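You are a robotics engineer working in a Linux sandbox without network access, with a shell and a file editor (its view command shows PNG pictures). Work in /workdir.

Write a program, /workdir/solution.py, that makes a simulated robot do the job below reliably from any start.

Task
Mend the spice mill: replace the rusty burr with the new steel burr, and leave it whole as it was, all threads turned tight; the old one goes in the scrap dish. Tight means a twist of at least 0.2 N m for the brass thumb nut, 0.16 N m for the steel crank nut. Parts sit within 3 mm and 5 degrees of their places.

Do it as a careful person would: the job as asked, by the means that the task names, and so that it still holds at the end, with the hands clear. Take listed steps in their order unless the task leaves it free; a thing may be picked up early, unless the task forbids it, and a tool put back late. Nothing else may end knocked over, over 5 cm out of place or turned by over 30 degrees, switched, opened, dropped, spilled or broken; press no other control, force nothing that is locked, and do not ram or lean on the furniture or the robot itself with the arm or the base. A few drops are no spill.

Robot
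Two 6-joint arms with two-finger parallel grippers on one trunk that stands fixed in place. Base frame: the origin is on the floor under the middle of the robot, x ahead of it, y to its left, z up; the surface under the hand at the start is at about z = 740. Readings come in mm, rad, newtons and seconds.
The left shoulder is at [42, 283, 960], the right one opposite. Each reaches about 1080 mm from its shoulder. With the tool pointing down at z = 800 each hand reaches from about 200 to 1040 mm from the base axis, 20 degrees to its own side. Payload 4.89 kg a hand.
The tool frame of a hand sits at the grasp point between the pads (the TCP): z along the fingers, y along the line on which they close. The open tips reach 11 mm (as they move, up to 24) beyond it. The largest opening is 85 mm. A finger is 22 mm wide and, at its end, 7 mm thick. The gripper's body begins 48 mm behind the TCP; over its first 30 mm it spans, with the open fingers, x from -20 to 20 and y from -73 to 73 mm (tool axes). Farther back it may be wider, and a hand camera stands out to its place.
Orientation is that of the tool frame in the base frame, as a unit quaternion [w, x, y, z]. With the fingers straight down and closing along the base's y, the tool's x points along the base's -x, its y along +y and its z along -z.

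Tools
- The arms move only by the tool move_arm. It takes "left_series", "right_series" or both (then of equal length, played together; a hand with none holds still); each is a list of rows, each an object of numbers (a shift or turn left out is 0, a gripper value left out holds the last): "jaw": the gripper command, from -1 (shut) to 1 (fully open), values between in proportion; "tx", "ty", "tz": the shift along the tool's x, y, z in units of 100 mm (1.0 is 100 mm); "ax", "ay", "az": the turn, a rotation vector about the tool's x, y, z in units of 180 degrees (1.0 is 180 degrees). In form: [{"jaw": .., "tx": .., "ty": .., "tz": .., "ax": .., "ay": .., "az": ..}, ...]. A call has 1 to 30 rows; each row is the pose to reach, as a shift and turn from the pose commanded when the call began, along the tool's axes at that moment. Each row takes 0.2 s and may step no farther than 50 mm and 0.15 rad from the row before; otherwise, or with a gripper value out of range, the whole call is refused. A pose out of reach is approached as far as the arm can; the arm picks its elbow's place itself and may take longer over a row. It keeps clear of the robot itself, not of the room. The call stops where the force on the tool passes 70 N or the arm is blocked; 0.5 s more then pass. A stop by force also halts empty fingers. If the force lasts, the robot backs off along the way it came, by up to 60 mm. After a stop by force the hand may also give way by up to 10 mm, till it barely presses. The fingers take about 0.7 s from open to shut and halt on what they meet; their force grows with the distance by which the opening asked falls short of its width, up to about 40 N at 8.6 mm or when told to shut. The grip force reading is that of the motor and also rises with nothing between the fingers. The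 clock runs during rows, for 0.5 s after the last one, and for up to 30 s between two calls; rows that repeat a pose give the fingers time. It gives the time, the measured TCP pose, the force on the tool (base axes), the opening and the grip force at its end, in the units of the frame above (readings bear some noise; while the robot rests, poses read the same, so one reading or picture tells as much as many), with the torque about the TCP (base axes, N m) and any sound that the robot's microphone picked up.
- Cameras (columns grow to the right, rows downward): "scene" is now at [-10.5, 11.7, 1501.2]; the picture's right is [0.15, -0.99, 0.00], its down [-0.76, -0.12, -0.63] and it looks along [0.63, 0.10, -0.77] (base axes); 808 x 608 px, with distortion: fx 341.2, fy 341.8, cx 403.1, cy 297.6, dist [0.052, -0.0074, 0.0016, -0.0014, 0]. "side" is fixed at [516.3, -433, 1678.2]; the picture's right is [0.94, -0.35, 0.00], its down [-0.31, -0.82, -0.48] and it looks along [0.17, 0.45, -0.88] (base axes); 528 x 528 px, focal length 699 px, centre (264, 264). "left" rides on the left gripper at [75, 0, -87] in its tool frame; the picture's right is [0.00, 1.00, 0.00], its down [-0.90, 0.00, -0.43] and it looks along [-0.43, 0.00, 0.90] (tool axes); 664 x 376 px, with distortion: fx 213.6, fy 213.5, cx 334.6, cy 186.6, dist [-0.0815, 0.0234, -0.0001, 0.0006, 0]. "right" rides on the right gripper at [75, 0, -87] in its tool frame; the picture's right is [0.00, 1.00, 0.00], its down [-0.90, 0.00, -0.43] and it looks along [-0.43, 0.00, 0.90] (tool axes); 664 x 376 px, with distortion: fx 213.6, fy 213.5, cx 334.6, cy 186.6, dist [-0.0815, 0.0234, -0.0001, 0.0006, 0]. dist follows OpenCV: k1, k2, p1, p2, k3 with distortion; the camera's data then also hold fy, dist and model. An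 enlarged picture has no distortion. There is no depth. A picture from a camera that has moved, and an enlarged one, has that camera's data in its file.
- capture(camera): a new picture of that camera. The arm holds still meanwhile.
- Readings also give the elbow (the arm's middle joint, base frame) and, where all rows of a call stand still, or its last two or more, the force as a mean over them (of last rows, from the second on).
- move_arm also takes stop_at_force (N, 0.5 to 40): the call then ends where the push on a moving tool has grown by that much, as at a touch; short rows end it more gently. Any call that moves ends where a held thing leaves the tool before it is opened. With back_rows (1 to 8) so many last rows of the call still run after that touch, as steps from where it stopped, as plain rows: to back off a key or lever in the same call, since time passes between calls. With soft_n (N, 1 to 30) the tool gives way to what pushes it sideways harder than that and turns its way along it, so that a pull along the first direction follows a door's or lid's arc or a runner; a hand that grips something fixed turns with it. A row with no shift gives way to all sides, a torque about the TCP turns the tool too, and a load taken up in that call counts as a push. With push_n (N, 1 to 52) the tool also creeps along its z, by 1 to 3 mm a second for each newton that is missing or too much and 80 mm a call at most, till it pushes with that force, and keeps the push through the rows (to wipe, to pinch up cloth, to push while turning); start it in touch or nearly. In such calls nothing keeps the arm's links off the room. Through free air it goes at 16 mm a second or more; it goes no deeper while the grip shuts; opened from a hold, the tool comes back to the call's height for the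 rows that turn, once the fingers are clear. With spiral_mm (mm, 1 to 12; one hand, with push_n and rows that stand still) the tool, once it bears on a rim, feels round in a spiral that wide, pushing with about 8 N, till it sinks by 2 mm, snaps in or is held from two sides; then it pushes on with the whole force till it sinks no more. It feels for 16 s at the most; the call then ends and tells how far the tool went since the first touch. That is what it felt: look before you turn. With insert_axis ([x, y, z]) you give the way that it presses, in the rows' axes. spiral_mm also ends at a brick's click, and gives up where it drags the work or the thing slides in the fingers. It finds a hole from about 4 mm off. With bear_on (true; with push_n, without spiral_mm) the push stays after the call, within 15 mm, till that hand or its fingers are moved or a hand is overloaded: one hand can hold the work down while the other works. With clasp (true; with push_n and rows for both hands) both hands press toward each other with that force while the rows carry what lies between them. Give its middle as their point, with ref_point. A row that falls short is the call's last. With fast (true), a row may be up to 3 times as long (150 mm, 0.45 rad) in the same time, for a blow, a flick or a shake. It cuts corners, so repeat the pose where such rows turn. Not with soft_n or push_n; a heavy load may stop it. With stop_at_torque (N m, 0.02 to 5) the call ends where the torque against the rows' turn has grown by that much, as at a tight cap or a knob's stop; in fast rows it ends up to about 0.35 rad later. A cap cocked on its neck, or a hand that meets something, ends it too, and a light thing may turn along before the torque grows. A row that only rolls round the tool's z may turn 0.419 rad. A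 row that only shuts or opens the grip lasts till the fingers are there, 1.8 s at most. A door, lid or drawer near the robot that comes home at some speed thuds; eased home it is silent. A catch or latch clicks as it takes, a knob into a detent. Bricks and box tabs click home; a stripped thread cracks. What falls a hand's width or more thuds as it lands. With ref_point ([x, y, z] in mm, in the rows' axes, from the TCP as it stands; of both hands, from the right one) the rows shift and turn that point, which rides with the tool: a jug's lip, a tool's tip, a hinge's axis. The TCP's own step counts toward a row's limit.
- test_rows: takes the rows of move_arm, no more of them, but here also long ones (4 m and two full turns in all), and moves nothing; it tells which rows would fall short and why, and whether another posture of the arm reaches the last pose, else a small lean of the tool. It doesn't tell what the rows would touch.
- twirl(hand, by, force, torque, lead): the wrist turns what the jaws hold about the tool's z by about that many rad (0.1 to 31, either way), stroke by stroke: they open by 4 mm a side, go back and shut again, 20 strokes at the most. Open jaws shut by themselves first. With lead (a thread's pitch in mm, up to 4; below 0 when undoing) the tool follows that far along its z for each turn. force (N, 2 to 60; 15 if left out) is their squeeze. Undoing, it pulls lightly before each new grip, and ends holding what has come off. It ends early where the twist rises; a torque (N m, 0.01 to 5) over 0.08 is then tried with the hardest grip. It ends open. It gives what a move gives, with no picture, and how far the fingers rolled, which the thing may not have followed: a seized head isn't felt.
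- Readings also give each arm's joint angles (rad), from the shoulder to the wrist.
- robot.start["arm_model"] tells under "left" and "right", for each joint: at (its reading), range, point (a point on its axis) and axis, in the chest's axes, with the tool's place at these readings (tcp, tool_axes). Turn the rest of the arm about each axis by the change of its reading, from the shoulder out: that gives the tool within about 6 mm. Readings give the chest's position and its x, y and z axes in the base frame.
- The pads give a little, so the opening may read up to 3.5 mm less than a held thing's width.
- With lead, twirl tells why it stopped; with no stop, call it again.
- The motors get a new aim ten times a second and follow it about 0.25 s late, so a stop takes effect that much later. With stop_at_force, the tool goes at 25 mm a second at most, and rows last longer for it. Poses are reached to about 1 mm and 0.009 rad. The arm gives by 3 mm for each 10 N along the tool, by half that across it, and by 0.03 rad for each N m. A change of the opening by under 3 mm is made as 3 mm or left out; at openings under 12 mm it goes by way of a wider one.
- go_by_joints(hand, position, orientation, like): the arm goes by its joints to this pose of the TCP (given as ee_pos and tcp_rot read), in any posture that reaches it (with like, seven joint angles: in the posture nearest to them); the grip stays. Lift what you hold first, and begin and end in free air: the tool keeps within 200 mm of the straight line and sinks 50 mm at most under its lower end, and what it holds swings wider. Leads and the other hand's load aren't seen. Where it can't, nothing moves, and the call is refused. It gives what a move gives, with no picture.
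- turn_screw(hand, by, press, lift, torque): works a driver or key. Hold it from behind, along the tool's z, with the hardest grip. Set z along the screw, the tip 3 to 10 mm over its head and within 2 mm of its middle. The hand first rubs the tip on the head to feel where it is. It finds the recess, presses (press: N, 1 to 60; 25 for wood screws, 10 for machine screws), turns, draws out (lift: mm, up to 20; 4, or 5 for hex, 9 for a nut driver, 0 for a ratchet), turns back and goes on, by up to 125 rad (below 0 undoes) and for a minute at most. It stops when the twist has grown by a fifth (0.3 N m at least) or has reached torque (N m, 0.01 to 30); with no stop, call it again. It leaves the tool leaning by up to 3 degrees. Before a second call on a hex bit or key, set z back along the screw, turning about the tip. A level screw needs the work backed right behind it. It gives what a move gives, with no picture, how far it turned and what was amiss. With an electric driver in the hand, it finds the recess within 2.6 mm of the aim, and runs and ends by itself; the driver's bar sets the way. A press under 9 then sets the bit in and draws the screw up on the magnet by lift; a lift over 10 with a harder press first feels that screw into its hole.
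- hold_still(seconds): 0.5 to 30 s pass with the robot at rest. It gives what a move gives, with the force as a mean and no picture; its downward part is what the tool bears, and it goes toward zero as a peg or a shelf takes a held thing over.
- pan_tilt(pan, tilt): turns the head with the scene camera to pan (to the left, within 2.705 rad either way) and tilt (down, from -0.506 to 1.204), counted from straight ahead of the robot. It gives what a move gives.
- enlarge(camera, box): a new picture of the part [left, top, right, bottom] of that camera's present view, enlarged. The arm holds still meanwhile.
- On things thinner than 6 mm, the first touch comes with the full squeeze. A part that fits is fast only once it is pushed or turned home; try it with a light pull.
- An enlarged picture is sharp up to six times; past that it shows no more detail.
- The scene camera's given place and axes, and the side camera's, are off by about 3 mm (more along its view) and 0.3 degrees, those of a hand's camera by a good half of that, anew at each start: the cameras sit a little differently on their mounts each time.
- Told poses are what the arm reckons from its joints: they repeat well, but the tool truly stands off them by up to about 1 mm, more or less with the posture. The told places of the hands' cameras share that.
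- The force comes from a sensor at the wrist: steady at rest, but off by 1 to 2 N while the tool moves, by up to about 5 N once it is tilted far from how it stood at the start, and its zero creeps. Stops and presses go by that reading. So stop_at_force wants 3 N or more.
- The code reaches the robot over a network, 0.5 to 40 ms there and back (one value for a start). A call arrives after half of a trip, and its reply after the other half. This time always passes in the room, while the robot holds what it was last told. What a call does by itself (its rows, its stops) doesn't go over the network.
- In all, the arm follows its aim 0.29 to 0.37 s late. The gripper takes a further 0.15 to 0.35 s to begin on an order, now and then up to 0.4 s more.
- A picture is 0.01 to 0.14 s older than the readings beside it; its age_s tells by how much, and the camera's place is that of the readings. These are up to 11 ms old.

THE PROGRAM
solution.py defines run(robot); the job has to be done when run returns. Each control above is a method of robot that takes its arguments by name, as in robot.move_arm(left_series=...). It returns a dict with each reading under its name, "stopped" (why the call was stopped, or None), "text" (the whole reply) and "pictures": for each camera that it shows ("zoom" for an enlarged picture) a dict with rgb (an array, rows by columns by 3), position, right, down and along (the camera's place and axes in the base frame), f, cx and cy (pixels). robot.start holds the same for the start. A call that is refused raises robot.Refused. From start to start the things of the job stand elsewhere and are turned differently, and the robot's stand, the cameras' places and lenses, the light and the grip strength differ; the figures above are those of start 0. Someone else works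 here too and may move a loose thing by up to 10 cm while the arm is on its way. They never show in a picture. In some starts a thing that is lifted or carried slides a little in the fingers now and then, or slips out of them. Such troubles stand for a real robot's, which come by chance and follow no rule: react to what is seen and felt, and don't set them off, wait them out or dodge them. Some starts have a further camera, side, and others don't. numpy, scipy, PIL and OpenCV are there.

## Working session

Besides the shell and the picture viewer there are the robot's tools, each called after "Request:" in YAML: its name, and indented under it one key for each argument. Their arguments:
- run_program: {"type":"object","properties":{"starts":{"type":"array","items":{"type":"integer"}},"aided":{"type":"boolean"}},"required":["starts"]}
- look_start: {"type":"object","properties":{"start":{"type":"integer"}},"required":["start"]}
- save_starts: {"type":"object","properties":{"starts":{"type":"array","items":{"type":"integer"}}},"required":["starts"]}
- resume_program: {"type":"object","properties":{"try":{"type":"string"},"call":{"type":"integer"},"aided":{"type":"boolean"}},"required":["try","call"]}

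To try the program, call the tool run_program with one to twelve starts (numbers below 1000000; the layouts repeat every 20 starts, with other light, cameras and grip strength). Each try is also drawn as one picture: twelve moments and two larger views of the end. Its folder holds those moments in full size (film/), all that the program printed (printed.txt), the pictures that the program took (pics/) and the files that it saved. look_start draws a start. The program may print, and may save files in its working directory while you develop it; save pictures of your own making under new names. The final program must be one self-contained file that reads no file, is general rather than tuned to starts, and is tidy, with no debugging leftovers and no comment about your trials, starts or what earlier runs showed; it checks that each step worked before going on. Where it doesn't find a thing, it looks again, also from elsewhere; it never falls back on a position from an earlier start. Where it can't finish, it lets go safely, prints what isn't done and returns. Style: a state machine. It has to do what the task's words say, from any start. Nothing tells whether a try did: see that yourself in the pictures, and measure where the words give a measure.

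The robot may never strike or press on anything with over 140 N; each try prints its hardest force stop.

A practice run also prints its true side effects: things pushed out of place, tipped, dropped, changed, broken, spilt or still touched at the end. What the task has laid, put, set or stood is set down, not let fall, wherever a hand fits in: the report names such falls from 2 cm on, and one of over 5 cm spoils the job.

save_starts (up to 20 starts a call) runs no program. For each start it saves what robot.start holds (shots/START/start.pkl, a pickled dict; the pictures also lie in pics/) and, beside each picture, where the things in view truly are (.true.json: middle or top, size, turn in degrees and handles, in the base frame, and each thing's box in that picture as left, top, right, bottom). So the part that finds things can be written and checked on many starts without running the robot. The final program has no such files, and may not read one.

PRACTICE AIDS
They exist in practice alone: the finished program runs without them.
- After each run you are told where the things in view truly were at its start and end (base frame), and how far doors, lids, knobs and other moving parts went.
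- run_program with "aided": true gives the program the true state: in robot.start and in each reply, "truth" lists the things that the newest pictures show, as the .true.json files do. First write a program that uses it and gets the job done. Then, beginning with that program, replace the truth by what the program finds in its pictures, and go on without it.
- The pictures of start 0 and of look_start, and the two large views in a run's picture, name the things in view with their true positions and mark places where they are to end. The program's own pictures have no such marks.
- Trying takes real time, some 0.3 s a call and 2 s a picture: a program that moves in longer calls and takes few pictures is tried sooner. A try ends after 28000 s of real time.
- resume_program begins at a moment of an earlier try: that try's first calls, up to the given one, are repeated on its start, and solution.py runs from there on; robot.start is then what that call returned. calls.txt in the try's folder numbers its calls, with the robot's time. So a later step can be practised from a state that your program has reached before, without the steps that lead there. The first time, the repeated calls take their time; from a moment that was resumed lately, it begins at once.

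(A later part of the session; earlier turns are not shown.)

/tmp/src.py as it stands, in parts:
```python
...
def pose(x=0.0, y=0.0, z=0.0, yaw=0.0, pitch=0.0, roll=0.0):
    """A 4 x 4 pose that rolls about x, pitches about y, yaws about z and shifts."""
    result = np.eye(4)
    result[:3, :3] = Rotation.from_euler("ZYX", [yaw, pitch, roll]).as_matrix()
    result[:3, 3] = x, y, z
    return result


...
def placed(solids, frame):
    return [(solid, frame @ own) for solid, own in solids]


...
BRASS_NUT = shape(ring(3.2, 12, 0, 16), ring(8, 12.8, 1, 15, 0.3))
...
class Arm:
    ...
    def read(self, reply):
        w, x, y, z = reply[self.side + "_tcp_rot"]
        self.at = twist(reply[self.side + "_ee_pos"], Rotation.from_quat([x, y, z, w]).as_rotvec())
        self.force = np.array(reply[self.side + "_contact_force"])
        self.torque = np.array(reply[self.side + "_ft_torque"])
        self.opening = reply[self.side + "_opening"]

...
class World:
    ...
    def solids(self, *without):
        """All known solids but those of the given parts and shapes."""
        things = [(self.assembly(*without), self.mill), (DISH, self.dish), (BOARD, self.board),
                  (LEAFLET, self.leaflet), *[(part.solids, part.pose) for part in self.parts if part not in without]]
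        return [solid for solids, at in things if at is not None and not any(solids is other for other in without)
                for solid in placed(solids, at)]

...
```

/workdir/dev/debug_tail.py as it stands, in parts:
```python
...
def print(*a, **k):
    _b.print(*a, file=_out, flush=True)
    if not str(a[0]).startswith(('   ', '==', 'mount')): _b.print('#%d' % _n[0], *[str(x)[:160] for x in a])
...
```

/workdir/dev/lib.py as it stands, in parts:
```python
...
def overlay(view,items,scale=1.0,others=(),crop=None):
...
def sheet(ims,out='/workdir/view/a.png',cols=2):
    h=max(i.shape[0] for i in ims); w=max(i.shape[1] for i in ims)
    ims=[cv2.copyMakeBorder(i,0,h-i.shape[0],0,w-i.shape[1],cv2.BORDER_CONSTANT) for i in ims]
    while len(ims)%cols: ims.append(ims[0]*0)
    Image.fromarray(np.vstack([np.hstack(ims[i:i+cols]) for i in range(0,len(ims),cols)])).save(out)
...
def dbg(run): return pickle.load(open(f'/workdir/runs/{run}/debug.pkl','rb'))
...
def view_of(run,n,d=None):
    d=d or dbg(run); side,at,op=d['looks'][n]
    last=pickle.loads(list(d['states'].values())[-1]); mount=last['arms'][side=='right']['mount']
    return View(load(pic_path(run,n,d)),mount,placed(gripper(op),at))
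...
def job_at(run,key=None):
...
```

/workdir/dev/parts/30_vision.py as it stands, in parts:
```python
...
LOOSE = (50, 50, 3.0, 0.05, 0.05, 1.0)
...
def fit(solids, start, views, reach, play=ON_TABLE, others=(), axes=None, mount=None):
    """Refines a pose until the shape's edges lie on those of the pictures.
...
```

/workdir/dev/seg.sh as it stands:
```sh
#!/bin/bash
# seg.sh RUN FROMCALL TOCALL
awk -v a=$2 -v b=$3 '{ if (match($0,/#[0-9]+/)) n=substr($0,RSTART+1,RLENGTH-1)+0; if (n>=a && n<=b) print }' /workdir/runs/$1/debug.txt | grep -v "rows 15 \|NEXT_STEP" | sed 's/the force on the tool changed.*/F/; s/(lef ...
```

Request:
run_program:
  starts: [15,16,17,18,19,20,21,22,23,24,25,26]

```text
start 15: the program ran to its end; ended at 885 s after 377 calls; force stops 0; side effects: none; picture: runs/019_start15/film.png
truly, at the start (base frame, mm): wooden spice mill middle [506.0, 4.0, 836.0], turned -103.0 degrees; steel burr middle [758.0, 301.0, 753.0], turned -78.0 degrees; copper hopper middle [506.0, 4.0, 873.0], turned -58.0 degrees; mill crank middle [473.0, -17.0, 925.0], turned -148.0 degrees; brass thumb nut middle [462.0, 73.0, 853.0], turned -103.0 degrees; brass thumb nut middle [550.0, -65.0, 853.0], turned -103.0 degrees; steel crank nut middle [506.0, 4.0, 927.0], turned -103.0 degrees; rusty burr middle [506.0, 4.0, 880.0], turned -148.0 degrees; spice scrap top [672.0, -141.0, 744.0], turned -85.0 degrees; spare part board middle [649.0, 295.0, 750.0], turned -85.0 degrees; spice mill drawer middle [483.0, 10.0, 774.0], slid to 0.0 (shut 0.0, open 70.0)
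truly, at the end (base frame, mm): wooden spice mill middle [506.0, 6.0, 836.0], turned -103.0 degrees; steel burr middle [506.0, 6.0, 880.0], turned 122.0 degrees; copper hopper middle [505.0, 6.0, 873.0], turned -58.0 degrees; mill crank middle [473.0, -15.0, 925.0], turned -147.0 degrees; brass thumb nut middle [462.0, 76.0, 853.0], turned 167.0 degrees; brass thumb nut middle [549.0, -63.0, 853.0], turned 156.0 degrees; steel crank nut middle [506.0, 6.0, 927.0], turned -139.0 degrees; rusty burr middle [667.0, -143.0, 782.0], turned -140.0 degrees; spice scrap top [672.0, -141.0, 744.0], turned -85.0 degrees
truly, parts that move: spice mill drawer slides from 0 (shut) to 70 (open) mm: 0 at the start, 0 to 0 on the way, 0 at the end
#377 The mill is mended.
#377 END real 1082s sim 884s

start 16: the program ran to its end; ended at 793 s after 331 calls; force stops 0; side effects: none; picture: runs/019_start16/film.png
truly, at the start (base frame, mm): wooden spice mill middle [514.0, -48.0, 836.0], turned -71.0 degrees; steel burr middle [614.0, 252.0, 782.0], turned -55.0 degrees; copper hopper middle [514.0, -48.0, 873.0], turned -26.0 degrees; mill crank middle [497.0, -83.0, 925.0], turned -116.0 degrees; brass thumb nut middle [440.0, -13.0, 853.0], turned -71.0 degrees; brass thumb nut middle [588.0, -84.0, 853.0], turned -71.0 degrees; steel crank nut middle [514.0, -48.0, 927.0], turned -71.0 degrees; rusty burr middle [514.0, -48.0, 880.0], turned -116.0 degrees; spice scrap top [648.0, -257.0, 744.0], turned -86.0 degrees; spice mill drawer middle [491.0, -56.0, 774.0], slid to 0.0 (shut 0.0, open 70.0); spare part board middle [667.0, 308.0, 750.0], turned -118.0 degrees; spice mill leaflet middle [874.0, 1.0, 873.0], turned -96.0 degrees; scrap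 dish middle [648.0, -257.0, 752.0], turned -86.0 degrees
truly, at the end (base frame, mm): wooden spice mill middle [513.0, -49.0, 836.0], turned -70.0 degrees; steel burr middle [514.0, -49.0, 880.0], turned -25.0 degrees; copper hopper middle [514.0, -49.0, 873.0], turned -25.0 degrees; mill crank middle [497.0, -84.0, 925.0], turned -115.0 degrees; brass thumb nut middle [439.0, -14.0, 853.0], turned -99.0 degrees; brass thumb nut middle [588.0, -84.0, 853.0], turned -102.0 degrees; steel crank nut middle [513.0, -49.0, 927.0], turned -128.0 degrees; rusty burr middle [648.0, -257.0, 782.0], turned -164.0 degrees; spice scrap top [648.0, -257.0, 744.0], turned -86.0 degrees
truly, parts that move: spice mill drawer slides from 0 (shut) to 70 (open) mm: 0 at the start, 0 to 0 on the way, 0 at the end
#331 The mill is mended.
#331 END real 967s sim 792s

start 17: the program ran to its end; ended at 799 s after 320 calls; force stops 0; side effects: none; picture: runs/019_start17/film.png
truly, at the start (base frame, mm): wooden spice mill middle [425.0, 87.0, 836.0], turned -84.0 degrees; steel burr middle [610.0, 375.0, 786.0], turned -76.0 degrees; copper hopper middle [425.0, 87.0, 873.0], turned -39.0 degrees; mill crank middle [401.0, 56.0, 925.0], turned -129.0 degrees; brass thumb nut middle [361.0, 138.0, 853.0], turned -84.0 degrees; brass thumb nut middle [489.0, 35.0, 853.0], turned -84.0 degrees; steel crank nut middle [425.0, 87.0, 927.0], turned -84.0 degrees; rusty burr middle [425.0, 87.0, 880.0], turned -129.0 degrees; spice scrap top [584.0, -130.0, 744.0], turned -121.0 degrees; spare part board middle [572.0, 343.0, 750.0], turned -124.0 degrees; spice mill drawer middle [401.0, 84.0, 774.0], slid to 0.0 (shut 0.0, open 70.0); scrap dish middle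 [584.0, -130.0, 752.0], turned -121.0 degrees
truly, at the end (base frame, mm): wooden spice mill middle [426.0, 85.0, 836.0], turned -85.0 degrees; steel burr middle [427.0, 85.0, 880.0], turned -130.0 degrees; copper hopper middle [426.0, 84.0, 873.0], turned -40.0 degrees; mill crank middle [402.0, 55.0, 925.0], turned -129.0 degrees; brass thumb nut middle [363.0, 137.0, 853.0], turned -142.0 degrees; brass thumb nut middle [489.0, 32.0, 853.0], turned -171.0 degrees; steel crank nut middle [426.0, 85.0, 927.0], turned -159.0 degrees; rusty burr middle [583.0, -127.0, 782.0], turned -131.0 degrees; spice scrap top [584.0, -130.0, 744.0], turned -121.0 degrees; striped t-shirt middle [674.0, 676.0, 771.0], its own corners (two of the hem, then the upper outer ends) [[708.0, 648.0, 742.0], [650.0, 659.0, 741.0], [588.0, 644.0, 741.0], [722.0, 713.0, 741.0]], the middle of its top edge [610.0, 695.0, 759.0], 20% lying open
truly, parts that move: spice mill drawer slides from 0 (shut) to 70 (open) mm: 0 at the start, 0 to 0 on the way, 0 at the end
#320 The mill is mended.
#320 END real 983s sim 799s

start 18: the program ran to its end; ended at 785 s after 314 calls; force stops 0; side effects: none; picture: runs/019_start18/film.png
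truly, at the start (base frame, mm): wooden spice mill middle [484.0, 88.0, 836.0], turned -76.0 degrees; steel burr middle [553.0, 266.0, 786.0], turned -178.0 degrees; copper hopper middle [484.0, 88.0, 873.0], turned -31.0 degrees; mill crank middle [464.0, 54.0, 925.0], turned -121.0 degrees; brass thumb nut middle [413.0, 130.0, 853.0], turned -76.0 degrees; brass thumb nut middle [555.0, 46.0, 853.0], turned -76.0 degrees; steel crank nut middle [484.0, 88.0, 927.0], turned -76.0 degrees; rusty burr middle [484.0, 88.0, 880.0], turned -121.0 degrees; spice scrap top [533.0, -148.0, 744.0], turned -102.0 degrees; spare part board middle [554.0, 302.0, 750.0], turned -99.0 degrees; spice mill drawer middle [461.0, 82.0, 774.0], slid to 0.0 (shut 0.0, open 70.0); scrap dish middle [533.0, -148.0, 752.0], turned -102.0 degrees
truly, at the end (base frame, mm): wooden spice mill middle [481.0, 88.0, 836.0], turned -77.0 degrees; steel burr middle [481.0, 88.0, 880.0], turned 148.0 degrees; copper hopper middle [480.0, 87.0, 873.0], turned -32.0 degrees; mill crank middle [460.0, 55.0, 925.0], turned -122.0 degrees; brass thumb nut middle [411.0, 131.0, 853.0], turned -145.0 degrees; brass thumb nut middle [551.0, 44.0, 853.0], turned -159.0 degrees; steel crank nut middle [481.0, 88.0, 927.0], turned -176.0 degrees; rusty burr middle [534.0, -149.0, 782.0], turned -135.0 degrees; spice scrap top [533.0, -148.0, 744.0], turned -102.0 degrees; striped t-shirt middle [624.0, 626.0, 771.0], its own corners (two of the hem, then the upper outer ends) [[658.0, 598.0, 742.0], [600.0, 609.0, 741.0], [538.0, 594.0, 741.0], [672.0, 663.0, 741.0]], the middle of its top edge [560.0, 645.0, 759.0], 20% lying open
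truly, parts that move: spice mill drawer slides from 0 (shut) to 70 (open) mm: 0 at the start, 0 to 0 on the way, 0 at the end
#314 The mill is mended.
#314 END real 977s sim 785s

start 19: the program ran to its end; ended at 1005 s after 621 calls; force stops 0; side effects: none; picture: runs/019_start19/film.png
truly, at the start (base frame, mm): wooden spice mill middle [433.0, 130.0, 836.0], turned -84.0 degrees; steel burr middle [563.0, 321.0, 778.0], turned -13.0 degrees; copper hopper middle [433.0, 130.0, 873.0], turned -39.0 degrees; mill crank middle [408.0, 99.0, 925.0], turned -129.0 degrees; brass thumb nut middle [370.0, 182.0, 853.0], turned -84.0 degrees; brass thumb nut middle [497.0, 78.0, 853.0], turned -84.0 degrees; steel crank nut middle [433.0, 130.0, 927.0], turned -84.0 degrees; rusty burr middle [433.0, 130.0, 880.0], turned -129.0 degrees; spice scrap top [546.0, -43.0, 744.0], turned -96.0 degrees; scrap dish middle [546.0, -43.0, 752.0], turned -96.0 degrees; spice mill leaflet middle [800.0, 105.0, 873.0], turned -95.0 degrees; spice mill drawer middle [409.0, 127.0, 774.0], slid to 0.0 (shut 0.0, open 70.0); spare part board middle [533.0, 440.0, 750.0], turned -67.0 degrees
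truly, at the end (base frame, mm): wooden spice mill middle [434.0, 130.0, 836.0], turned -84.0 degrees; steel burr middle [434.0, 130.0, 880.0], turned -38.0 degrees; copper hopper middle [433.0, 130.0, 873.0], turned -39.0 degrees; mill crank middle [384.0, 373.0, 758.0], turned -124.0 degrees; brass thumb nut middle [572.0, 79.0, 748.0], turned -121.0 degrees; brass thumb nut middle [497.0, 79.0, 853.0], turned -156.0 degrees; steel crank nut middle [625.0, 224.0, 747.0], turned -144.0 degrees; rusty burr middle [544.0, -45.0, 782.0], turned -130.0 degrees; spice scrap top [546.0, -43.0, 744.0], turned -96.0 degrees; striped t-shirt middle [624.0, 726.0, 771.0], its own corners (two of the hem, then the upper outer ends) [[658.0, 698.0, 742.0], [600.0, 709.0, 741.0], [538.0, 694.0, 741.0], [672.0, 763.0, 741.0]], the middle of its top edge [560.0, 745.0, 759.0], 20% lying open; spare part board middle [533.0, 440.0, 750.0], turned -67.0 degrees
truly, parts that move: spice mill drawer slides from 0 (shut) to 70 (open) mm: 0 at the start, 0 to 0 on the way, 0 at the end
14 brass thumb nut: the left arm didn't get there: 56 mm short
#517 brass thumb nut: the left arm didn't get there: 56 mm short
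#520 brass thumb nut: the left arm didn't get there: 56 mm short
#523 brass thumb nut: the left arm didn't get there: 56 mm short
#526 brass thumb nut: the left arm didn't get there: 56 mm short
#529 brass thumb nut: the left arm didn't get there: 56 mm short
#532 brass thumb nut: the left arm didn't get there: 56 mm short
#535 brass thumb nut: the left arm didn't get there: 56 mm short
#538 brass thumb nut: the left arm didn't get there: 56 mm short
#541 brass thumb nut: the left arm didn't get there: 56 mm short
#544 brass thumb nut: the left arm didn't get there: 56 mm short
#547 brass thumb nut: the left arm didn't get there: 56 mm short
#550 brass thumb nut: the left arm didn't get there: 56 mm short
#553 brass thumb nut: the left arm didn't get there: 56 mm short
#556 brass thumb nut: the left arm didn't get there: 56 mm short
#559 brass thumb nut: the left arm didn't get there: 56 mm short
#562 brass thumb nut: the left arm didn't get there: 56 mm short
#565 brass thumb nut: the left arm didn't get there: 56 mm short
#568 brass thumb nut: the left arm didn't get there: 56 mm short
#571 brass thumb nut: the left arm didn't get there: 56 mm short
#574 brass thumb nut: the left arm didn't get there: 56 mm short
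#577 brass thumb nut: the left arm didn't get there: 56 mm short
#580 brass thumb nut: the left arm didn't get there: 56 mm short
#583 brass thumb nut: the left arm didn't get there: 56 mm short
#586 brass thumb nut: the left arm didn't get there: 56 mm short
#589 brass thumb nut: the left arm didn't get there: 56 mm short
#592 brass thumb nut: the left arm didn't get there: 56 mm short
#595 brass thumb nut: the left arm didn't get there: 56 mm short
#598 brass thumb nut: the left arm didn't get there: 56 mm short
#601 brass thumb nut: the left arm didn't get there: 56 mm short
#604 brass thumb nut: the left arm didn't get there: 56 mm short
#607 brass thumb nut: the left arm didn't get there: 56 mm short
#610 brass thumb nut: the left arm didn't get there: 56 mm short
#613 brass thumb nut: the left arm didn't get there: 56 mm short
#616 brass thumb nut: the left arm didn't get there: 56 mm short
#621 Stopped: the left arm didn't get there: 56 mm short
#621 Not done: brass thumb nut fitted to the mill
#621 Not done: crank fitted to the mill
#621 Not done: steel crank nut fitted to the mill
#621 END real 1118s sim 1005s

start 20: the program ran to its end; ended at 1170 s after 587 calls; force stops 0; side effects: none; picture: runs/019_start20/film.png
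truly, at the start (base frame, mm): wooden spice mill middle [527.0, 77.0, 836.0], turned -109.0 degrees; steel burr middle [571.0, 326.0, 778.0], turned -26.0 degrees; copper hopper middle [527.0, 77.0, 873.0], turned -64.0 degrees; mill crank middle [492.0, 61.0, 925.0], turned -154.0 degrees; brass thumb nut middle [491.0, 151.0, 853.0], turned -109.0 degrees; brass thumb nut middle [562.0, 3.0, 853.0], turned -109.0 degrees; steel crank nut middle [527.0, 77.0, 927.0], turned -109.0 degrees; rusty burr middle [527.0, 77.0, 880.0], turned -154.0 degrees; spice scrap top [657.0, -152.0, 744.0], turned -90.0 degrees; spice mill drawer middle [504.0, 85.0, 774.0], slid to 0.0 (shut 0.0, open 70.0)
truly, at the end (base frame, mm): wooden spice mill middle [527.0, 78.0, 836.0], turned -110.0 degrees; steel burr middle [527.0, 79.0, 880.0], turned -65.0 degrees; copper hopper middle [527.0, 78.0, 873.0], turned -66.0 degrees; mill crank middle [491.0, 62.0, 925.0], turned -155.0 degrees; brass thumb nut middle [492.0, 152.0, 853.0], turned 168.0 degrees; brass thumb nut middle [561.0, 4.0, 853.0], turned -165.0 degrees; steel crank nut middle [527.0, 78.0, 927.0], turned 150.0 degrees; rusty burr middle [655.0, -152.0, 782.0], turned -141.0 degrees; spice scrap top [657.0, -152.0, 744.0], turned -90.0 degrees
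truly, parts that move: spice mill drawer slides from 0 (shut) to 70 (open) mm: 0 at the start, 0 to 0 on the way, 0 at the end
#239 brass thumb nut: it slipped out of the fingers
#316 brass thumb nut: no hand has room to grasp it
#356 brass thumb nut: no hand has room to grasp it
#396 brass thumb nut: no hand has room to grasp it
#436 brass thumb nut: no hand has room to grasp it
#457 brass thumb nut: no hand has room to grasp it
#587 The mill is mended.
#587 END real 1329s sim 1170s

start 21: the program ran to its end; ended at 810 s after 347 calls; force stops 0; side effects: none; picture: runs/019_start21/film.png
truly, at the start (base frame, mm): wooden spice mill middle [551.0, 7.0, 836.0], turned -146.0 degrees; steel burr middle [755.0, 264.0, 778.0], turned 161.0 degrees; copper hopper middle [551.0, 7.0, 873.0], turned -101.0 degrees; mill crank middle [512.0, 14.0, 925.0], turned 169.0 degrees; brass thumb nut middle [566.0, 87.0, 853.0], turned -146.0 degrees; brass thumb nut middle [536.0, -74.0, 853.0], turned -146.0 degrees; steel crank nut middle [551.0, 7.0, 927.0], turned -146.0 degrees; rusty burr middle [551.0, 7.0, 880.0], turned 169.0 degrees; spice scrap top [715.0, -249.0, 744.0], turned -78.0 degrees; spare part board middle [677.0, 257.0, 750.0], turned -91.0 degrees; spice mill drawer middle [537.0, 27.0, 774.0], slid to 0.0 (shut 0.0, open 70.0); scrap dish middle [715.0, -249.0, 752.0], turned -78.0 degrees
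truly, at the end (base frame, mm): wooden spice mill middle [552.0, 6.0, 836.0], turned -146.0 degrees; steel burr middle [552.0, 6.0, 880.0], turned 169.0 degrees; copper hopper middle [553.0, 6.0, 873.0], turned -101.0 degrees; mill crank middle [514.0, 14.0, 925.0], turned 169.0 degrees; brass thumb nut middle [568.0, 86.0, 853.0], turned 146.0 degrees; brass thumb nut middle [537.0, -75.0, 853.0], turned 164.0 degrees; steel crank nut middle [552.0, 6.0, 927.0], turned 140.0 degrees; rusty burr middle [715.0, -253.0, 782.0], turned 159.0 degrees; spice scrap top [715.0, -249.0, 744.0], turned -78.0 degrees
truly, parts that move: spice mill drawer slides from 0 (shut) to 70 (open) mm: 0 at the start, 0 to 0 on the way, 0 at the end
#347 The mill is mended.
#347 END real 1008s sim 810s

start 22: the program ran to its end; ended at 909 s after 364 calls; force stops 0; side effects: none; picture: runs/019_start22/film.png
truly, at the start (base frame, mm): wooden spice mill middle [382.0, 7.0, 836.0], turned -103.0 degrees; steel burr middle [548.0, 340.0, 786.0], turned -117.0 degrees; copper hopper middle [382.0, 7.0, 873.0], turned -58.0 degrees; mill crank middle [349.0, -14.0, 925.0], turned -148.0 degrees; brass thumb nut middle [338.0, 76.0, 853.0], turned -103.0 degrees; brass thumb nut middle [426.0, -63.0, 853.0], turned -103.0 degrees; steel crank nut middle [382.0, 7.0, 927.0], turned -103.0 degrees; rusty burr middle [382.0, 7.0, 880.0], turned -148.0 degrees; spice scrap top [574.0, -188.0, 744.0], turned -90.0 degrees; scrap dish middle [574.0, -188.0, 752.0], turned -90.0 degrees; spare part board middle [534.0, 289.0, 750.0], turned -101.0 degrees
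truly, at the end (base frame, mm): wooden spice mill middle [381.0, 6.0, 836.0], turned -103.0 degrees; steel burr middle [381.0, 7.0, 880.0], turned -148.0 degrees; copper hopper middle [381.0, 6.0, 873.0], turned -58.0 degrees; mill crank middle [348.0, -14.0, 925.0], turned -148.0 degrees; brass thumb nut middle [338.0, 76.0, 853.0], turned -63.0 degrees; brass thumb nut middle [424.0, -63.0, 853.0], turned 158.0 degrees; steel crank nut middle [381.0, 6.0, 927.0], turned -159.0 degrees; rusty burr middle [577.0, -186.0, 782.0], turned -142.0 degrees; spice scrap top [574.0, -188.0, 744.0], turned -90.0 degrees; striped t-shirt middle [624.0, 626.0, 771.0], its own corners (two of the hem, then the upper outer ends) [[658.0, 598.0, 742.0], [600.0, 609.0, 741.0], [538.0, 594.0, 741.0], [672.0, 663.0, 741.0]], the middle of its top edge [560.0, 645.0, 759.0], 20% lying open
truly, parts that move: spice mill drawer slides from 0 (shut) to 70 (open) mm: 0 at the start, 0 to 0 on the way, 0 at the end
#288 crank: it slipped out of the fingers
#364 The mill is mended.
#364 END real 1247s sim 909s

start 23: the program ran to its end; ended at 1258 s after 722 calls; force stops 0; side effects: none; picture: runs/019_start23/film.png
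truly, at the start (base frame, mm): wooden spice mill middle [620.0, 241.0, 836.0], turned -67.0 degrees; steel burr middle [668.0, 515.0, 786.0], turned 79.0 degrees; copper hopper middle [620.0, 241.0, 873.0], turned -22.0 degrees; mill crank middle [606.0, 205.0, 925.0], turned -112.0 degrees; brass thumb nut middle [544.0, 272.0, 853.0], turned -67.0 degrees; brass thumb nut middle [696.0, 211.0, 853.0], turned -67.0 degrees; steel crank nut middle [620.0, 241.0, 927.0], turned -67.0 degrees; rusty burr middle [620.0, 241.0, 880.0], turned -112.0 degrees; spice scrap top [641.0, 27.0, 744.0], turned -116.0 degrees; spare part board middle [668.0, 466.0, 750.0], turned -81.0 degrees; spice mill drawer middle [598.0, 232.0, 774.0], slid to 0.0 (shut 0.0, open 70.0)
truly, at the end (base frame, mm): wooden spice mill middle [620.0, 242.0, 836.0], turned -67.0 degrees; steel burr middle [620.0, 242.0, 880.0], turned 69.0 degrees; copper hopper middle [620.0, 242.0, 873.0], turned -22.0 degrees; mill crank middle [459.0, 45.0, 758.0], turned -168.0 degrees; brass thumb nut middle [520.0, 495.0, 748.0], turned -77.0 degrees; brass thumb nut middle [836.0, 578.0, 748.0], turned -93.0 degrees; steel crank nut middle [490.0, 404.0, 747.0], turned -167.0 degrees; rusty burr middle [637.0, 24.0, 782.0], turned -125.0 degrees; spice scrap top [641.0, 27.0, 744.0], turned -116.0 degrees
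truly, parts that move: spice mill drawer slides from 0 (shut) to 70 (open) mm: 0 at the start, 0 to 0 on the way, 0 at the end
#197 brass thumb nut: it slipped out of the fingers
#278 brass thumb nut: no hand has room to grasp it
#321 brass thumb nut: no hand has room to grasp it
#370 brass thumb nut: no hand has room to grasp it
#413 brass thumb nut: no hand has room to grasp it
#458 brass thumb nut: no hand has room to grasp it
#500 brass thumb nut: no hand has room to grasp it
#543 brass thumb nut: no hand has room to grasp it
#587 brass thumb nut: no hand has room to grasp it
#635 brass thumb nut: no hand has room to grasp it
#678 brass thumb nut: no hand has room to grasp it
#722 Stopped: no hand has room to grasp it
#722 Not done: brass thumb nut fitted to the mill
#722 Not done: brass thumb nut fitted to the mill
#722 Not done: crank fitted to the mill
#722 Not done: steel crank nut fitted to the mill
#722 END real 1481s sim 1258s

start 24: the program ran to its end; ended at 7085 s after 2581 calls; force stops 0; side effects: spice crank on the floor; picture: runs/019_start24/film.png
truly, at the start (base frame, mm): wooden spice mill middle [512.0, 100.0, 836.0], turned -102.0 degrees; steel burr middle [679.0, 406.0, 786.0], turned 111.0 degrees; copper hopper middle [512.0, 100.0, 873.0], turned -57.0 degrees; mill crank middle [479.0, 78.0, 925.0], turned -147.0 degrees; brass thumb nut middle [467.0, 168.0, 853.0], turned -102.0 degrees; brass thumb nut middle [557.0, 31.0, 853.0], turned -102.0 degrees; steel crank nut middle [512.0, 100.0, 927.0], turned -102.0 degrees; rusty burr middle [512.0, 100.0, 880.0], turned -147.0 degrees; spice scrap top [722.0, -65.0, 744.0], turned -61.0 degrees; scrap dish middle [722.0, -65.0, 752.0], turned -61.0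 degrees; spare part board middle [710.0, 441.0, 750.0], turned -101.0 degrees; spice mill drawer middle [488.0, 105.0, 774.0], slid to 0.0 (shut 0.0, open 70.0)
truly, at the end (base frame, mm): wooden spice mill middle [513.0, 101.0, 836.0], turned -102.0 degrees; steel burr middle [514.0, 101.0, 880.0], turned 32.0 degrees; copper hopper middle [514.0, 100.0, 873.0], turned -57.0 degrees; mill crank middle [535.0, 227.0, 18.0], turned -54.0 degrees; brass thumb nut middle [468.0, 169.0, 853.0], turned 164.0 degrees; brass thumb nut middle [558.0, 32.0, 853.0], turned 176.0 degrees; steel crank nut middle [701.0, 195.0, 747.0], turned -159.0 degrees; rusty burr middle [720.0, -64.0, 782.0], turned -141.0 degrees; spice scrap top [722.0, -65.0, 744.0], turned -61.0 degrees
truly, parts that move: spice mill drawer slides from 0 (shut) to 70 (open) mm: 0 at the start, 0 to 0 on the way, 0 at the end
#61 crank: it slipped out of the fingers
#548 crank: the right arm didn't get there: 15 mm short
#805 crank: the right arm didn't get there: 16 mm short
#1028 crank: no hand has room to grasp it
#1058 crank: the right arm didn't get there: 15 mm short
#1287 crank: no hand has room to grasp it
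#1318 crank: the right arm didn't get there: 15 mm short
#1547 crank: no hand has room to grasp it
#1578 crank: the right arm didn't get there: 16 mm short
#1807 crank: no hand has room to grasp it
#1837 crank: the right arm didn't get there: 16 mm short
#2098 crank: the right arm didn't get there: 17 mm short
#2315 crank: no hand has room to grasp it
#2346 crank: the right arm didn't get there: 15 mm short
#2581 Stopped: the right arm didn't get there: 15 mm short
#2581 Not done: crank fitted to the mill
#2581 Not done: steel crank nut fitted to the mill
#2581 END real 8442s sim 7085s

start 25: the program ran to its end; ended at 789 s after 322 calls; force stops 0; side effects: none; picture: runs/019_start25/film.png
truly, at the start (base frame, mm): wooden spice mill middle [531.0, 49.0, 836.0], turned -66.0 degrees; steel burr middle [686.0, 281.0, 782.0], turned -130.0 degrees; copper hopper middle [531.0, 49.0, 873.0], turned -21.0 degrees; mill crank middle [517.0, 13.0, 925.0], turned -111.0 degrees; brass thumb nut middle [454.0, 79.0, 853.0], turned -66.0 degrees; brass thumb nut middle [607.0, 20.0, 853.0], turned -66.0 degrees; steel crank nut middle [531.0, 49.0, 927.0], turned -66.0 degrees; rusty burr middle [531.0, 49.0, 880.0], turned -111.0 degrees; spice scrap top [649.0, -164.0, 744.0], turned -125.0 degrees; spice mill drawer middle [509.0, 39.0, 774.0], slid to 0.0 (shut 0.0, open 70.0)
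truly, at the end (base frame, mm): wooden spice mill middle [530.0, 50.0, 836.0], turned -66.0 degrees; steel burr middle [530.0, 50.0, 880.0], turned -111.0 degrees; copper hopper middle [530.0, 50.0, 873.0], turned -21.0 degrees; mill crank middle [516.0, 13.0, 925.0], turned -111.0 degrees; brass thumb nut middle [453.0, 79.0, 853.0], turned -102.0 degrees; brass thumb nut middle [607.0, 21.0, 853.0], turned -135.0 degrees; steel crank nut middle [530.0, 50.0, 927.0], turned 167.0 degrees; rusty burr middle [648.0, -166.0, 782.0], turned -113.0 degrees; spice scrap top [649.0, -164.0, 744.0], turned -125.0 degrees
truly, parts that move: spice mill drawer slides from 0 (shut) to 70 (open) mm: 0 at the start, 0 to 0 on the way, 0 at the end
#322 The mill is mended.
#322 END real 1009s sim 789s

start 26: the program ran to its end; ended at 910 s after 398 calls; force stops 0; side effects: none; picture: runs/019_start26/film.png
truly, at the start (base frame, mm): wooden spice mill middle [434.0, 55.0, 836.0], turned -124.0 degrees; steel burr middle [707.0, 353.0, 753.0], turned -100.0 degrees; copper hopper middle [434.0, 55.0, 873.0], turned -79.0 degrees; mill crank middle [396.0, 47.0, 925.0], turned -169.0 degrees; brass thumb nut middle [418.0, 135.0, 853.0], turned -124.0 degrees; brass thumb nut middle [450.0, -26.0, 853.0], turned -124.0 degrees; steel crank nut middle [434.0, 55.0, 927.0], turned -124.0 degrees; rusty burr middle [434.0, 55.0, 880.0], turned -169.0 degrees; spice scrap top [600.0, -157.0, 744.0], turned -68.0 degrees; scrap dish middle [600.0, -157.0, 752.0], turned -68.0 degrees; spice mill drawer middle [414.0, 68.0, 774.0], slid to 0.0 (shut 0.0, open 70.0)
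truly, at the end (base frame, mm): wooden spice mill middle [433.0, 54.0, 836.0], turned -123.0 degrees; steel burr middle [434.0, 54.0, 880.0], turned 101.0 degrees; copper hopper middle [433.0, 54.0, 873.0], turned -79.0 degrees; mill crank middle [395.0, 47.0, 925.0], turned -169.0 degrees; brass thumb nut middle [417.0, 135.0, 853.0], turned -119.0 degrees; brass thumb nut middle [450.0, -26.0, 853.0], turned -152.0 degrees; steel crank nut middle [433.0, 54.0, 927.0], turned -179.0 degrees; rusty burr middle [604.0, -157.0, 782.0], turned 167.0 degrees; spice scrap top [600.0, -157.0, 744.0], turned -68.0 degrees; striped t-shirt middle [674.0, 676.0, 771.0], its own corners (two of the hem, then the upper outer ends) [[708.0, 648.0, 742.0], [650.0, 659.0, 741.0], [588.0, 644.0, 741.0], [722.0, 713.0, 741.0]], the middle of its top edge [610.0, 695.0, 759.0], 20% lying open
truly, parts that move: spice mill drawer slides from 0 (shut) to 70 (open) mm: 0 at the start, 0 to 0 on the way, 0 at the end
#398 The mill is mended.
#398 END real 1169s sim 910s
```

```bash
cd /workdir
python3 dev/stats.py 019 | grep -v "didn't get there\|no hand has" | cut -c1-170; dev/seg.sh 019_start19 240 290 170 | head -40
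```

```text
019_start15 spirals 2 wiggles 0 {'LOCATE': 2} APP 15 med {'MILL': 0.76, 'held': 0.79, 'DISH': 0.89} minheld 0.66
     steel bur#179 [ 0.9  0.8 -2.6] [-0.  1. -0.]
019_start16 spirals 0 wiggles 0 {} APP 12 med {'MILL': 0.79, 'held': 0.8, 'DISH': 0.76} minheld 0.69
     brass thu#121 [0.2 0.  2.8] [-0. -0. -0.]
019_start17 spirals 2 wiggles 0 {} APP 12 med {'MILL': 0.78, 'held': 0.8, 'DISH': 0.8} minheld 0.7
019_start18 spirals 1 wiggles 0 {} APP 12 med {'MILL': 0.77, 'held': 0.78, 'DISH': 0.81} minheld 0.67
019_start19 spirals 0 wiggles 0 {'RECOVER': 55, 'LOCATE': 1, 'GIVE_UP': 1} APP 10 med {'MILL': 0.79, 'held': 0.77, 'DISH': 0.86} minheld 0.64
     brass thu#120 [-0.1  0.4 -2.9] [-0. -0.  0.]
    ! brass thumb nut: the fingers shut to 0 mm, not on the part
    ! Not done: brass thumb nut fitted to the mill
    ! Not done: crank fitted to the mill
    ! Not done: steel crank nut fitted to the mill
019_start20 spirals 3 wiggles 0 {'RECOVER': 6, 'LOCATE': 6} APP 19 med {'MILL': 0.79, 'held': 0.8, 'DISH': 0.87} minheld 0.75
     steel cra#50 [-0.2 -1.  -2.2] [-0.  0.  0.]
    !    SOUND heard: thud
    ! brass thumb nut: it slipped out of the fingers
019_start21 spirals 2 wiggles 0 {} APP 12 med {'MILL': 0.77, 'held': 0.76, 'DISH': 0.86} minheld 0.68
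019_start22 spirals 2 wiggles 0 {'LOCATE': 2, 'RECOVER': 1} APP 14 med {'MILL': 0.78, 'held': 0.78, 'DISH': 0.66} minheld 0.69
     hopper#193 [0.4 0.5 6. ] [ 0. -0.  3.]
    ! crank: it slipped out of the fingers
019_start23 spirals 0 wiggles 0 {'RECOVER': 11, 'LOCATE': 12, 'GIVE_UP': 1} APP 20 med {'MILL': 0.8, 'held': 0.8, 'DISH': 0.77} minheld 0.65
     hopper#133 [0.4 0.1 2.7] [ 0. -0. -3.]
    ! brass thumb nut: it slipped out of the fingers
    ! Not done: brass thumb nut fitted to the mill
    ! Not done: brass thumb nut fitted to the mill
    ! Not done: crank fitted to the mill
    ! Not done: steel crank nut fitted to the mill
019_start24 spirals 0 wiggles 0 {'RECOVER': 14, 'LOCATE': 17, 'GIVE_UP': 1} APP 19 med {'MILL': 0.77, 'held': 0.76, 'DISH': 0.86} minheld 0.6
     steel cra#50 [-0.3 -1.1 -2.2] [-0.  0. -0.]
     hopper#388 [1.  1.1 5. ] [ 0.  2. -4.]
    ! crank: it slipped out of the fingers
    !    SOUND heard: thud, thud
    !    SOUND heard: thud
    ! Not done: crank fitted to the mill
    ! Not done: steel crank nut fitted to the mill
019_start25 spirals 0 wiggles 0 {} APP 12 med {'MILL': 0.73, 'held': 0.76, 'DISH': 0.78} minheld 0.62
     crank#64 [ 0.1 -0.6  2.8] [-0.  2. -0.]
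     brass thu#120 [0.2 0.6 3.2] [ 0. -0. -0.]
019_start26 spirals 1 wiggles 0 {'LOCATE': 1} APP 14 med {'MILL': 0.77, 'held': 0.79, 'DISH': 0.8} minheld 0.63
```

```bash
cd /workdir && grep -n "shut to 0" -B12 -A32 runs/019_start19/debug.txt | cut -c1-190 | sed 's/^[0-9]*[-:]//'; grep -v "^$" runs/019_start19/calls.txt | sed -n '255,275p' | cut -c1-250
```

```text
   #212 517s l rows 12  (498.3 79.4 869.0 y86.6 t0.2) w 1.93 F [-0.2  0.7 -0.5] Tz -0.01 op 35.2 
   #213 524s l rows 18 {'stop_at_tor': 0.30000000000000004} (498.3 79.3 869.2 y38.2 t0.2) w 1.09 F [0.1 0.4 0.1] Tz -0.17 op 24.8 row 16 (left hand): the torque grew by the amount asked;
   #214 526s l rows 1  (498.5 79.2 869.5 y38.6 t0.2) w 1.10 F [0.6 0.1 0.9] Tz -0.04 op 34.8 
   #215 527s l rows 18 {'stop_at_tor': 0.30000000000000004} (498.2 79.2 869.3 y37.4 t0.1) w 1.07 F [-0.3  0.  -0.2] Tz -0.22 op 25.2 row 4 (left hand): the torque grew by the amount aske
   #216 528s l rows 1  (498.3 79.2 869.6 y37.9 t0.1) w 1.08 F [ 0.1 -0.1  0.8] Tz -0.02 op 34.8 
== NEXT_STEP brass thumb nut #217 530s cpu 90
== APPROACH brass thumb nut #217 530s cpu 90
   grasp left MILL (625.6 91.4 765.0 y-33.7 t0.0) w 26 rest tilt 0 place lean 0
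   fit BRASS_NUT (626.0 91.3 740.0 y56.3 t0.0) sup 0.72 d [ 0.42 -0.16  0.  ] dyaw 0.0 pics [220]
   #222 537s l rows 7 {'stop_at_for': 6} (626.3 92.0 765.0 y-33.8 t0.3) w -0.27 F [-0.1 -0.1  0.3] Tz 0.01 op 40.8 
== PICK brass thumb nut #222 537s cpu 91
   #223 538s l rows 1  (626.2 92.0 765.1 y-33.8 t0.3) w -0.27 F [-0.5  0.3  0.3] Tz 0.00 op 0.0 
brass thumb nut: the fingers shut to 0 mm, not on the part
== RECOVER brass thumb nut #223 538s cpu 91
   #224 540s l rows 1  (626.2 92.0 765.0 y-33.8 t0.3) w -0.27 F [-0.5  0.2  0.3] Tz 0.00 op 34.8 
== NEXT_STEP brass thumb nut #225 541s cpu 91
== LOCATE brass thumb nut #225 541s cpu 91
   search BRASS_NUT 3s ['(493.6 144.0 751.5 y2.7 t94.7) 0.59', '(509.6 145.6 751.4 y2.4 t85.7) 0.58', '(505.3 186.0 753.2 y2.4 t85.9) 0.54'] pics [227, 229, 231]
   fit BRASS_NUT (494.2 141.4 751.5 y5.2 t94.2) sup 0.14 d [ 0.59 -2.68  0.01] dyaw 2.4 pics [234, 236, 239]
   search BRASS_NUT 1s ['(523.2 142.0 752.4 y177.9 t90.3) 0.12', '(520.1 173.0 752.2 y-155.6 t90.4) 0.12', '(504.5 170.0 752.1 y22.5 t90.1) 0.11'] pics [234, 236, 239]
   is_twin brass thumb nut (494.2 141.4 751.5 y5.2 t94.2) [-0.61 -0.56 -0.35] False
   fit BRASS_NUT (510.0 140.8 751.4 y3.8 t86.4) sup 0.13 d [ 0.44 -4.86  0.02] dyaw 1.4 pics [241, 244, 246]
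   search BRASS_NUT 1s ['(523.3 136.4 752.4 y179.5 t90.4) 0.14', '(505.2 165.3 752.2 y22.2 t90.0) 0.13', '(520.7 170.4 752.2 y-159.9 t90.0) 0.13'] pics [241, 244, 246]
   is_twin brass thumb nut (523.3 136.4 752.4 y179.5 t90.4) [-0.54 -0.52 -0.37] False
   fit BRASS_NUT (501.6 191.0 753.7 y3.0 t85.8) sup 0.05 d [-3.7   4.93  0.52] dyaw 0.6 pics [249, 251, 253]
   search BRASS_NUT 0s ['(514.8 203.7 751.7 y-161.1 t91.7) 0.21', '(499.4 199.0 751.3 y179.9 t89.4) 0.18', '(497.0 191.1 753.3 y-141.9 t89.9) 0.08'] pics [249, 251, 253]
   is_twin brass thumb nut (514.8 203.7 751.7 y-161.1 t91.7) [-0.52 -0.51 -0.42] False
   search BRASS_NUT 3s ['(733.3 285.6 751.6 y177.6 t97.7) 0.63', '(717.5 290.8 751.3 y177.0 t82.4) 0.62', '(709.5 189.2 754.3 y167.9 t84.7) 0.55'] pics [255, 257, 259]
   fit BRASS_NUT (732.9 287.2 755.0 y179.7 t95.2) sup 0.46 d [-0.37  1.56  3.36] dyaw 2.1 pics [262, 264, 266]
   search BRASS_NUT 1s ['(731.4 281.0 754.2 y160.2 t90.7) 0.45', '(717.7 302.5 755.2 y173.9 t87.6) 0.45', '(716.0 285.6 754.0 y160.9 t89.6) 0.45'] pics [262, 264, 266]
   is_twin brass thumb nut (732.9 287.2 755.0 y179.7 t95.2) [0.1  0.37 0.69] False
   fit BRASS_NUT (716.6 291.4 755.5 y179.5 t85.6) sup 0.43 d [-0.83  0.65  4.16] dyaw 2.6 pics [268, 270, 272]
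   search BRASS_NUT 1s ['(731.6 280.7 753.2 y160.4 t90.2) 0.47', '(716.3 285.2 753.2 y160.3 t89.3) 0.47', '(733.3 299.8 756.1 y172.2 t92.0) 0.44'] pics [268, 270, 272]
   is_twin brass thumb nut (731.6 280.7 753.2 y160.4 t90.2) [-0.02  0.2   0.5 ] False
   fit BRASS_NUT (708.2 188.3 758.5 y171.5 t82.0) sup 0.41 d [-1.3  -0.92  4.24] dyaw 3.6 pics [274, 276, 278]
   search BRASS_NUT 1s ['(724.2 190.6 756.7 y179.7 t93.7) 0.43', '(708.1 190.1 756.2 y179.9 t86.1) 0.42', '(726.8 188.8 754.2 y-8.7 t87.4) 0.38'] pics [274, 276, 278]
   is_twin brass thumb nut (724.2 190.6 756.7 y179.7 t93.7) [0.   0.1  0.27] False
   search BRASS_NUT 3s ['(706.0 -60.7 751.0 y175.3 t94.8) 0.55', '(710.5 -8.2 752.6 y172.1 t91.8) 0.49', '(718.3 93.0 755.2 y179.6 t90.2) 0.49'] pics [280, 282, 284]
   fit BRASS_NUT (706.3 -59.8 751.5 y177.5 t97.8) sup 0.49 d [0.23 0.95 0.56] dyaw 2.2 pics [287, 289, 291]
   search BRASS_NUT 1s ['(704.5 -76.0 753.5 y173.5 t95.3) 0.38', '(688.1 -75.5 752.7 y175.0 t85.5) 0.35', '(704.5 -69.9 751.5 y174.1 t93.9) 0.34'] pics [287, 289, 291]
   is_twin brass thumb nut (706.3 -59.8 751.5 y177.5 t97.8) [0.08 0.31 0.61] False
   fit BRASS_NUT (711.6 -7.8 750.1 y173.2 t94.7) sup 0.40 d [ 1.07  0.36 -2.44] dyaw 1.1 pics [293, 295, 297]
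   search BRASS_NUT 1s ['(694.2 -8.5 750.2 y179.0 t81.3) 0.44', '(708.9 -23.1 752.6 y174.7 t97.1) 0.37', '(692.9 -22.9 750.7 y174.3 t83.3) 0.36'] pics [293, 295, 297]
   is_twin brass thumb nut (694.2 -8.5 750.2 y179.0 t81.3) [0.02 0.23 0.51] False
   fit BRASS_NUT (719.5 89.7 752.2 y172.3 t93.8) sup 0.37 d [ 1.24 -3.24 -3.04] dyaw -7.3 pics [299, 301, 303]
255 582.0 s enlarge
256 583.9 s move_arm
257 583.9 s enlarge
258 586.1 s move_arm
259 586.1 s enlarge
260 590.2 s move_arm
261 592.3 s move_arm
262 592.3 s enlarge
263 594.5 s move_arm
264 594.5 s enlarge
265 596.8 s move_arm
266 596.8 s enlarge
267 599.5 s move_arm
268 599.5 s enlarge
269 601.3 s move_arm
270 601.3 s enlarge
271 603.1 s move_arm
272 603.2 s enlarge
273 605.8 s move_arm
274 605.8 s enlarge
275 607.6 s move_arm
```

```bash
cd /workdir && cat > dev/t18.py <<'EOF'
exec(open('/workdir/dev/lib.py').read())
run='019_start19'; d=dbg(run)
vs=[view_of(run,n,d) for n in (220,227,229,231)]
sheet([overlay(v,[placed(BRASS_NUT,pose(572,79,740))],1) for v in vs],cols=2)
job=job_at(run,(225,'LOCATE')); w=job.world
print(fit(BRASS_NUT,pose(572,79,740),vs[1:],4,LOOSE,w.solids()))
EOF
python3 dev/t18.py
```

```text
Match(pose=array([[  1.  ,  -0.03,  -0.01, 573.93],
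       [  0.03,   1.  ,   0.  ,  80.86],
       [  0.01,  -0.  ,   1.  , 739.26],
       [  0.  ,   0.  ,   0.  ,   1.  ]]), support=np.float64(0.8088276311694204))
```

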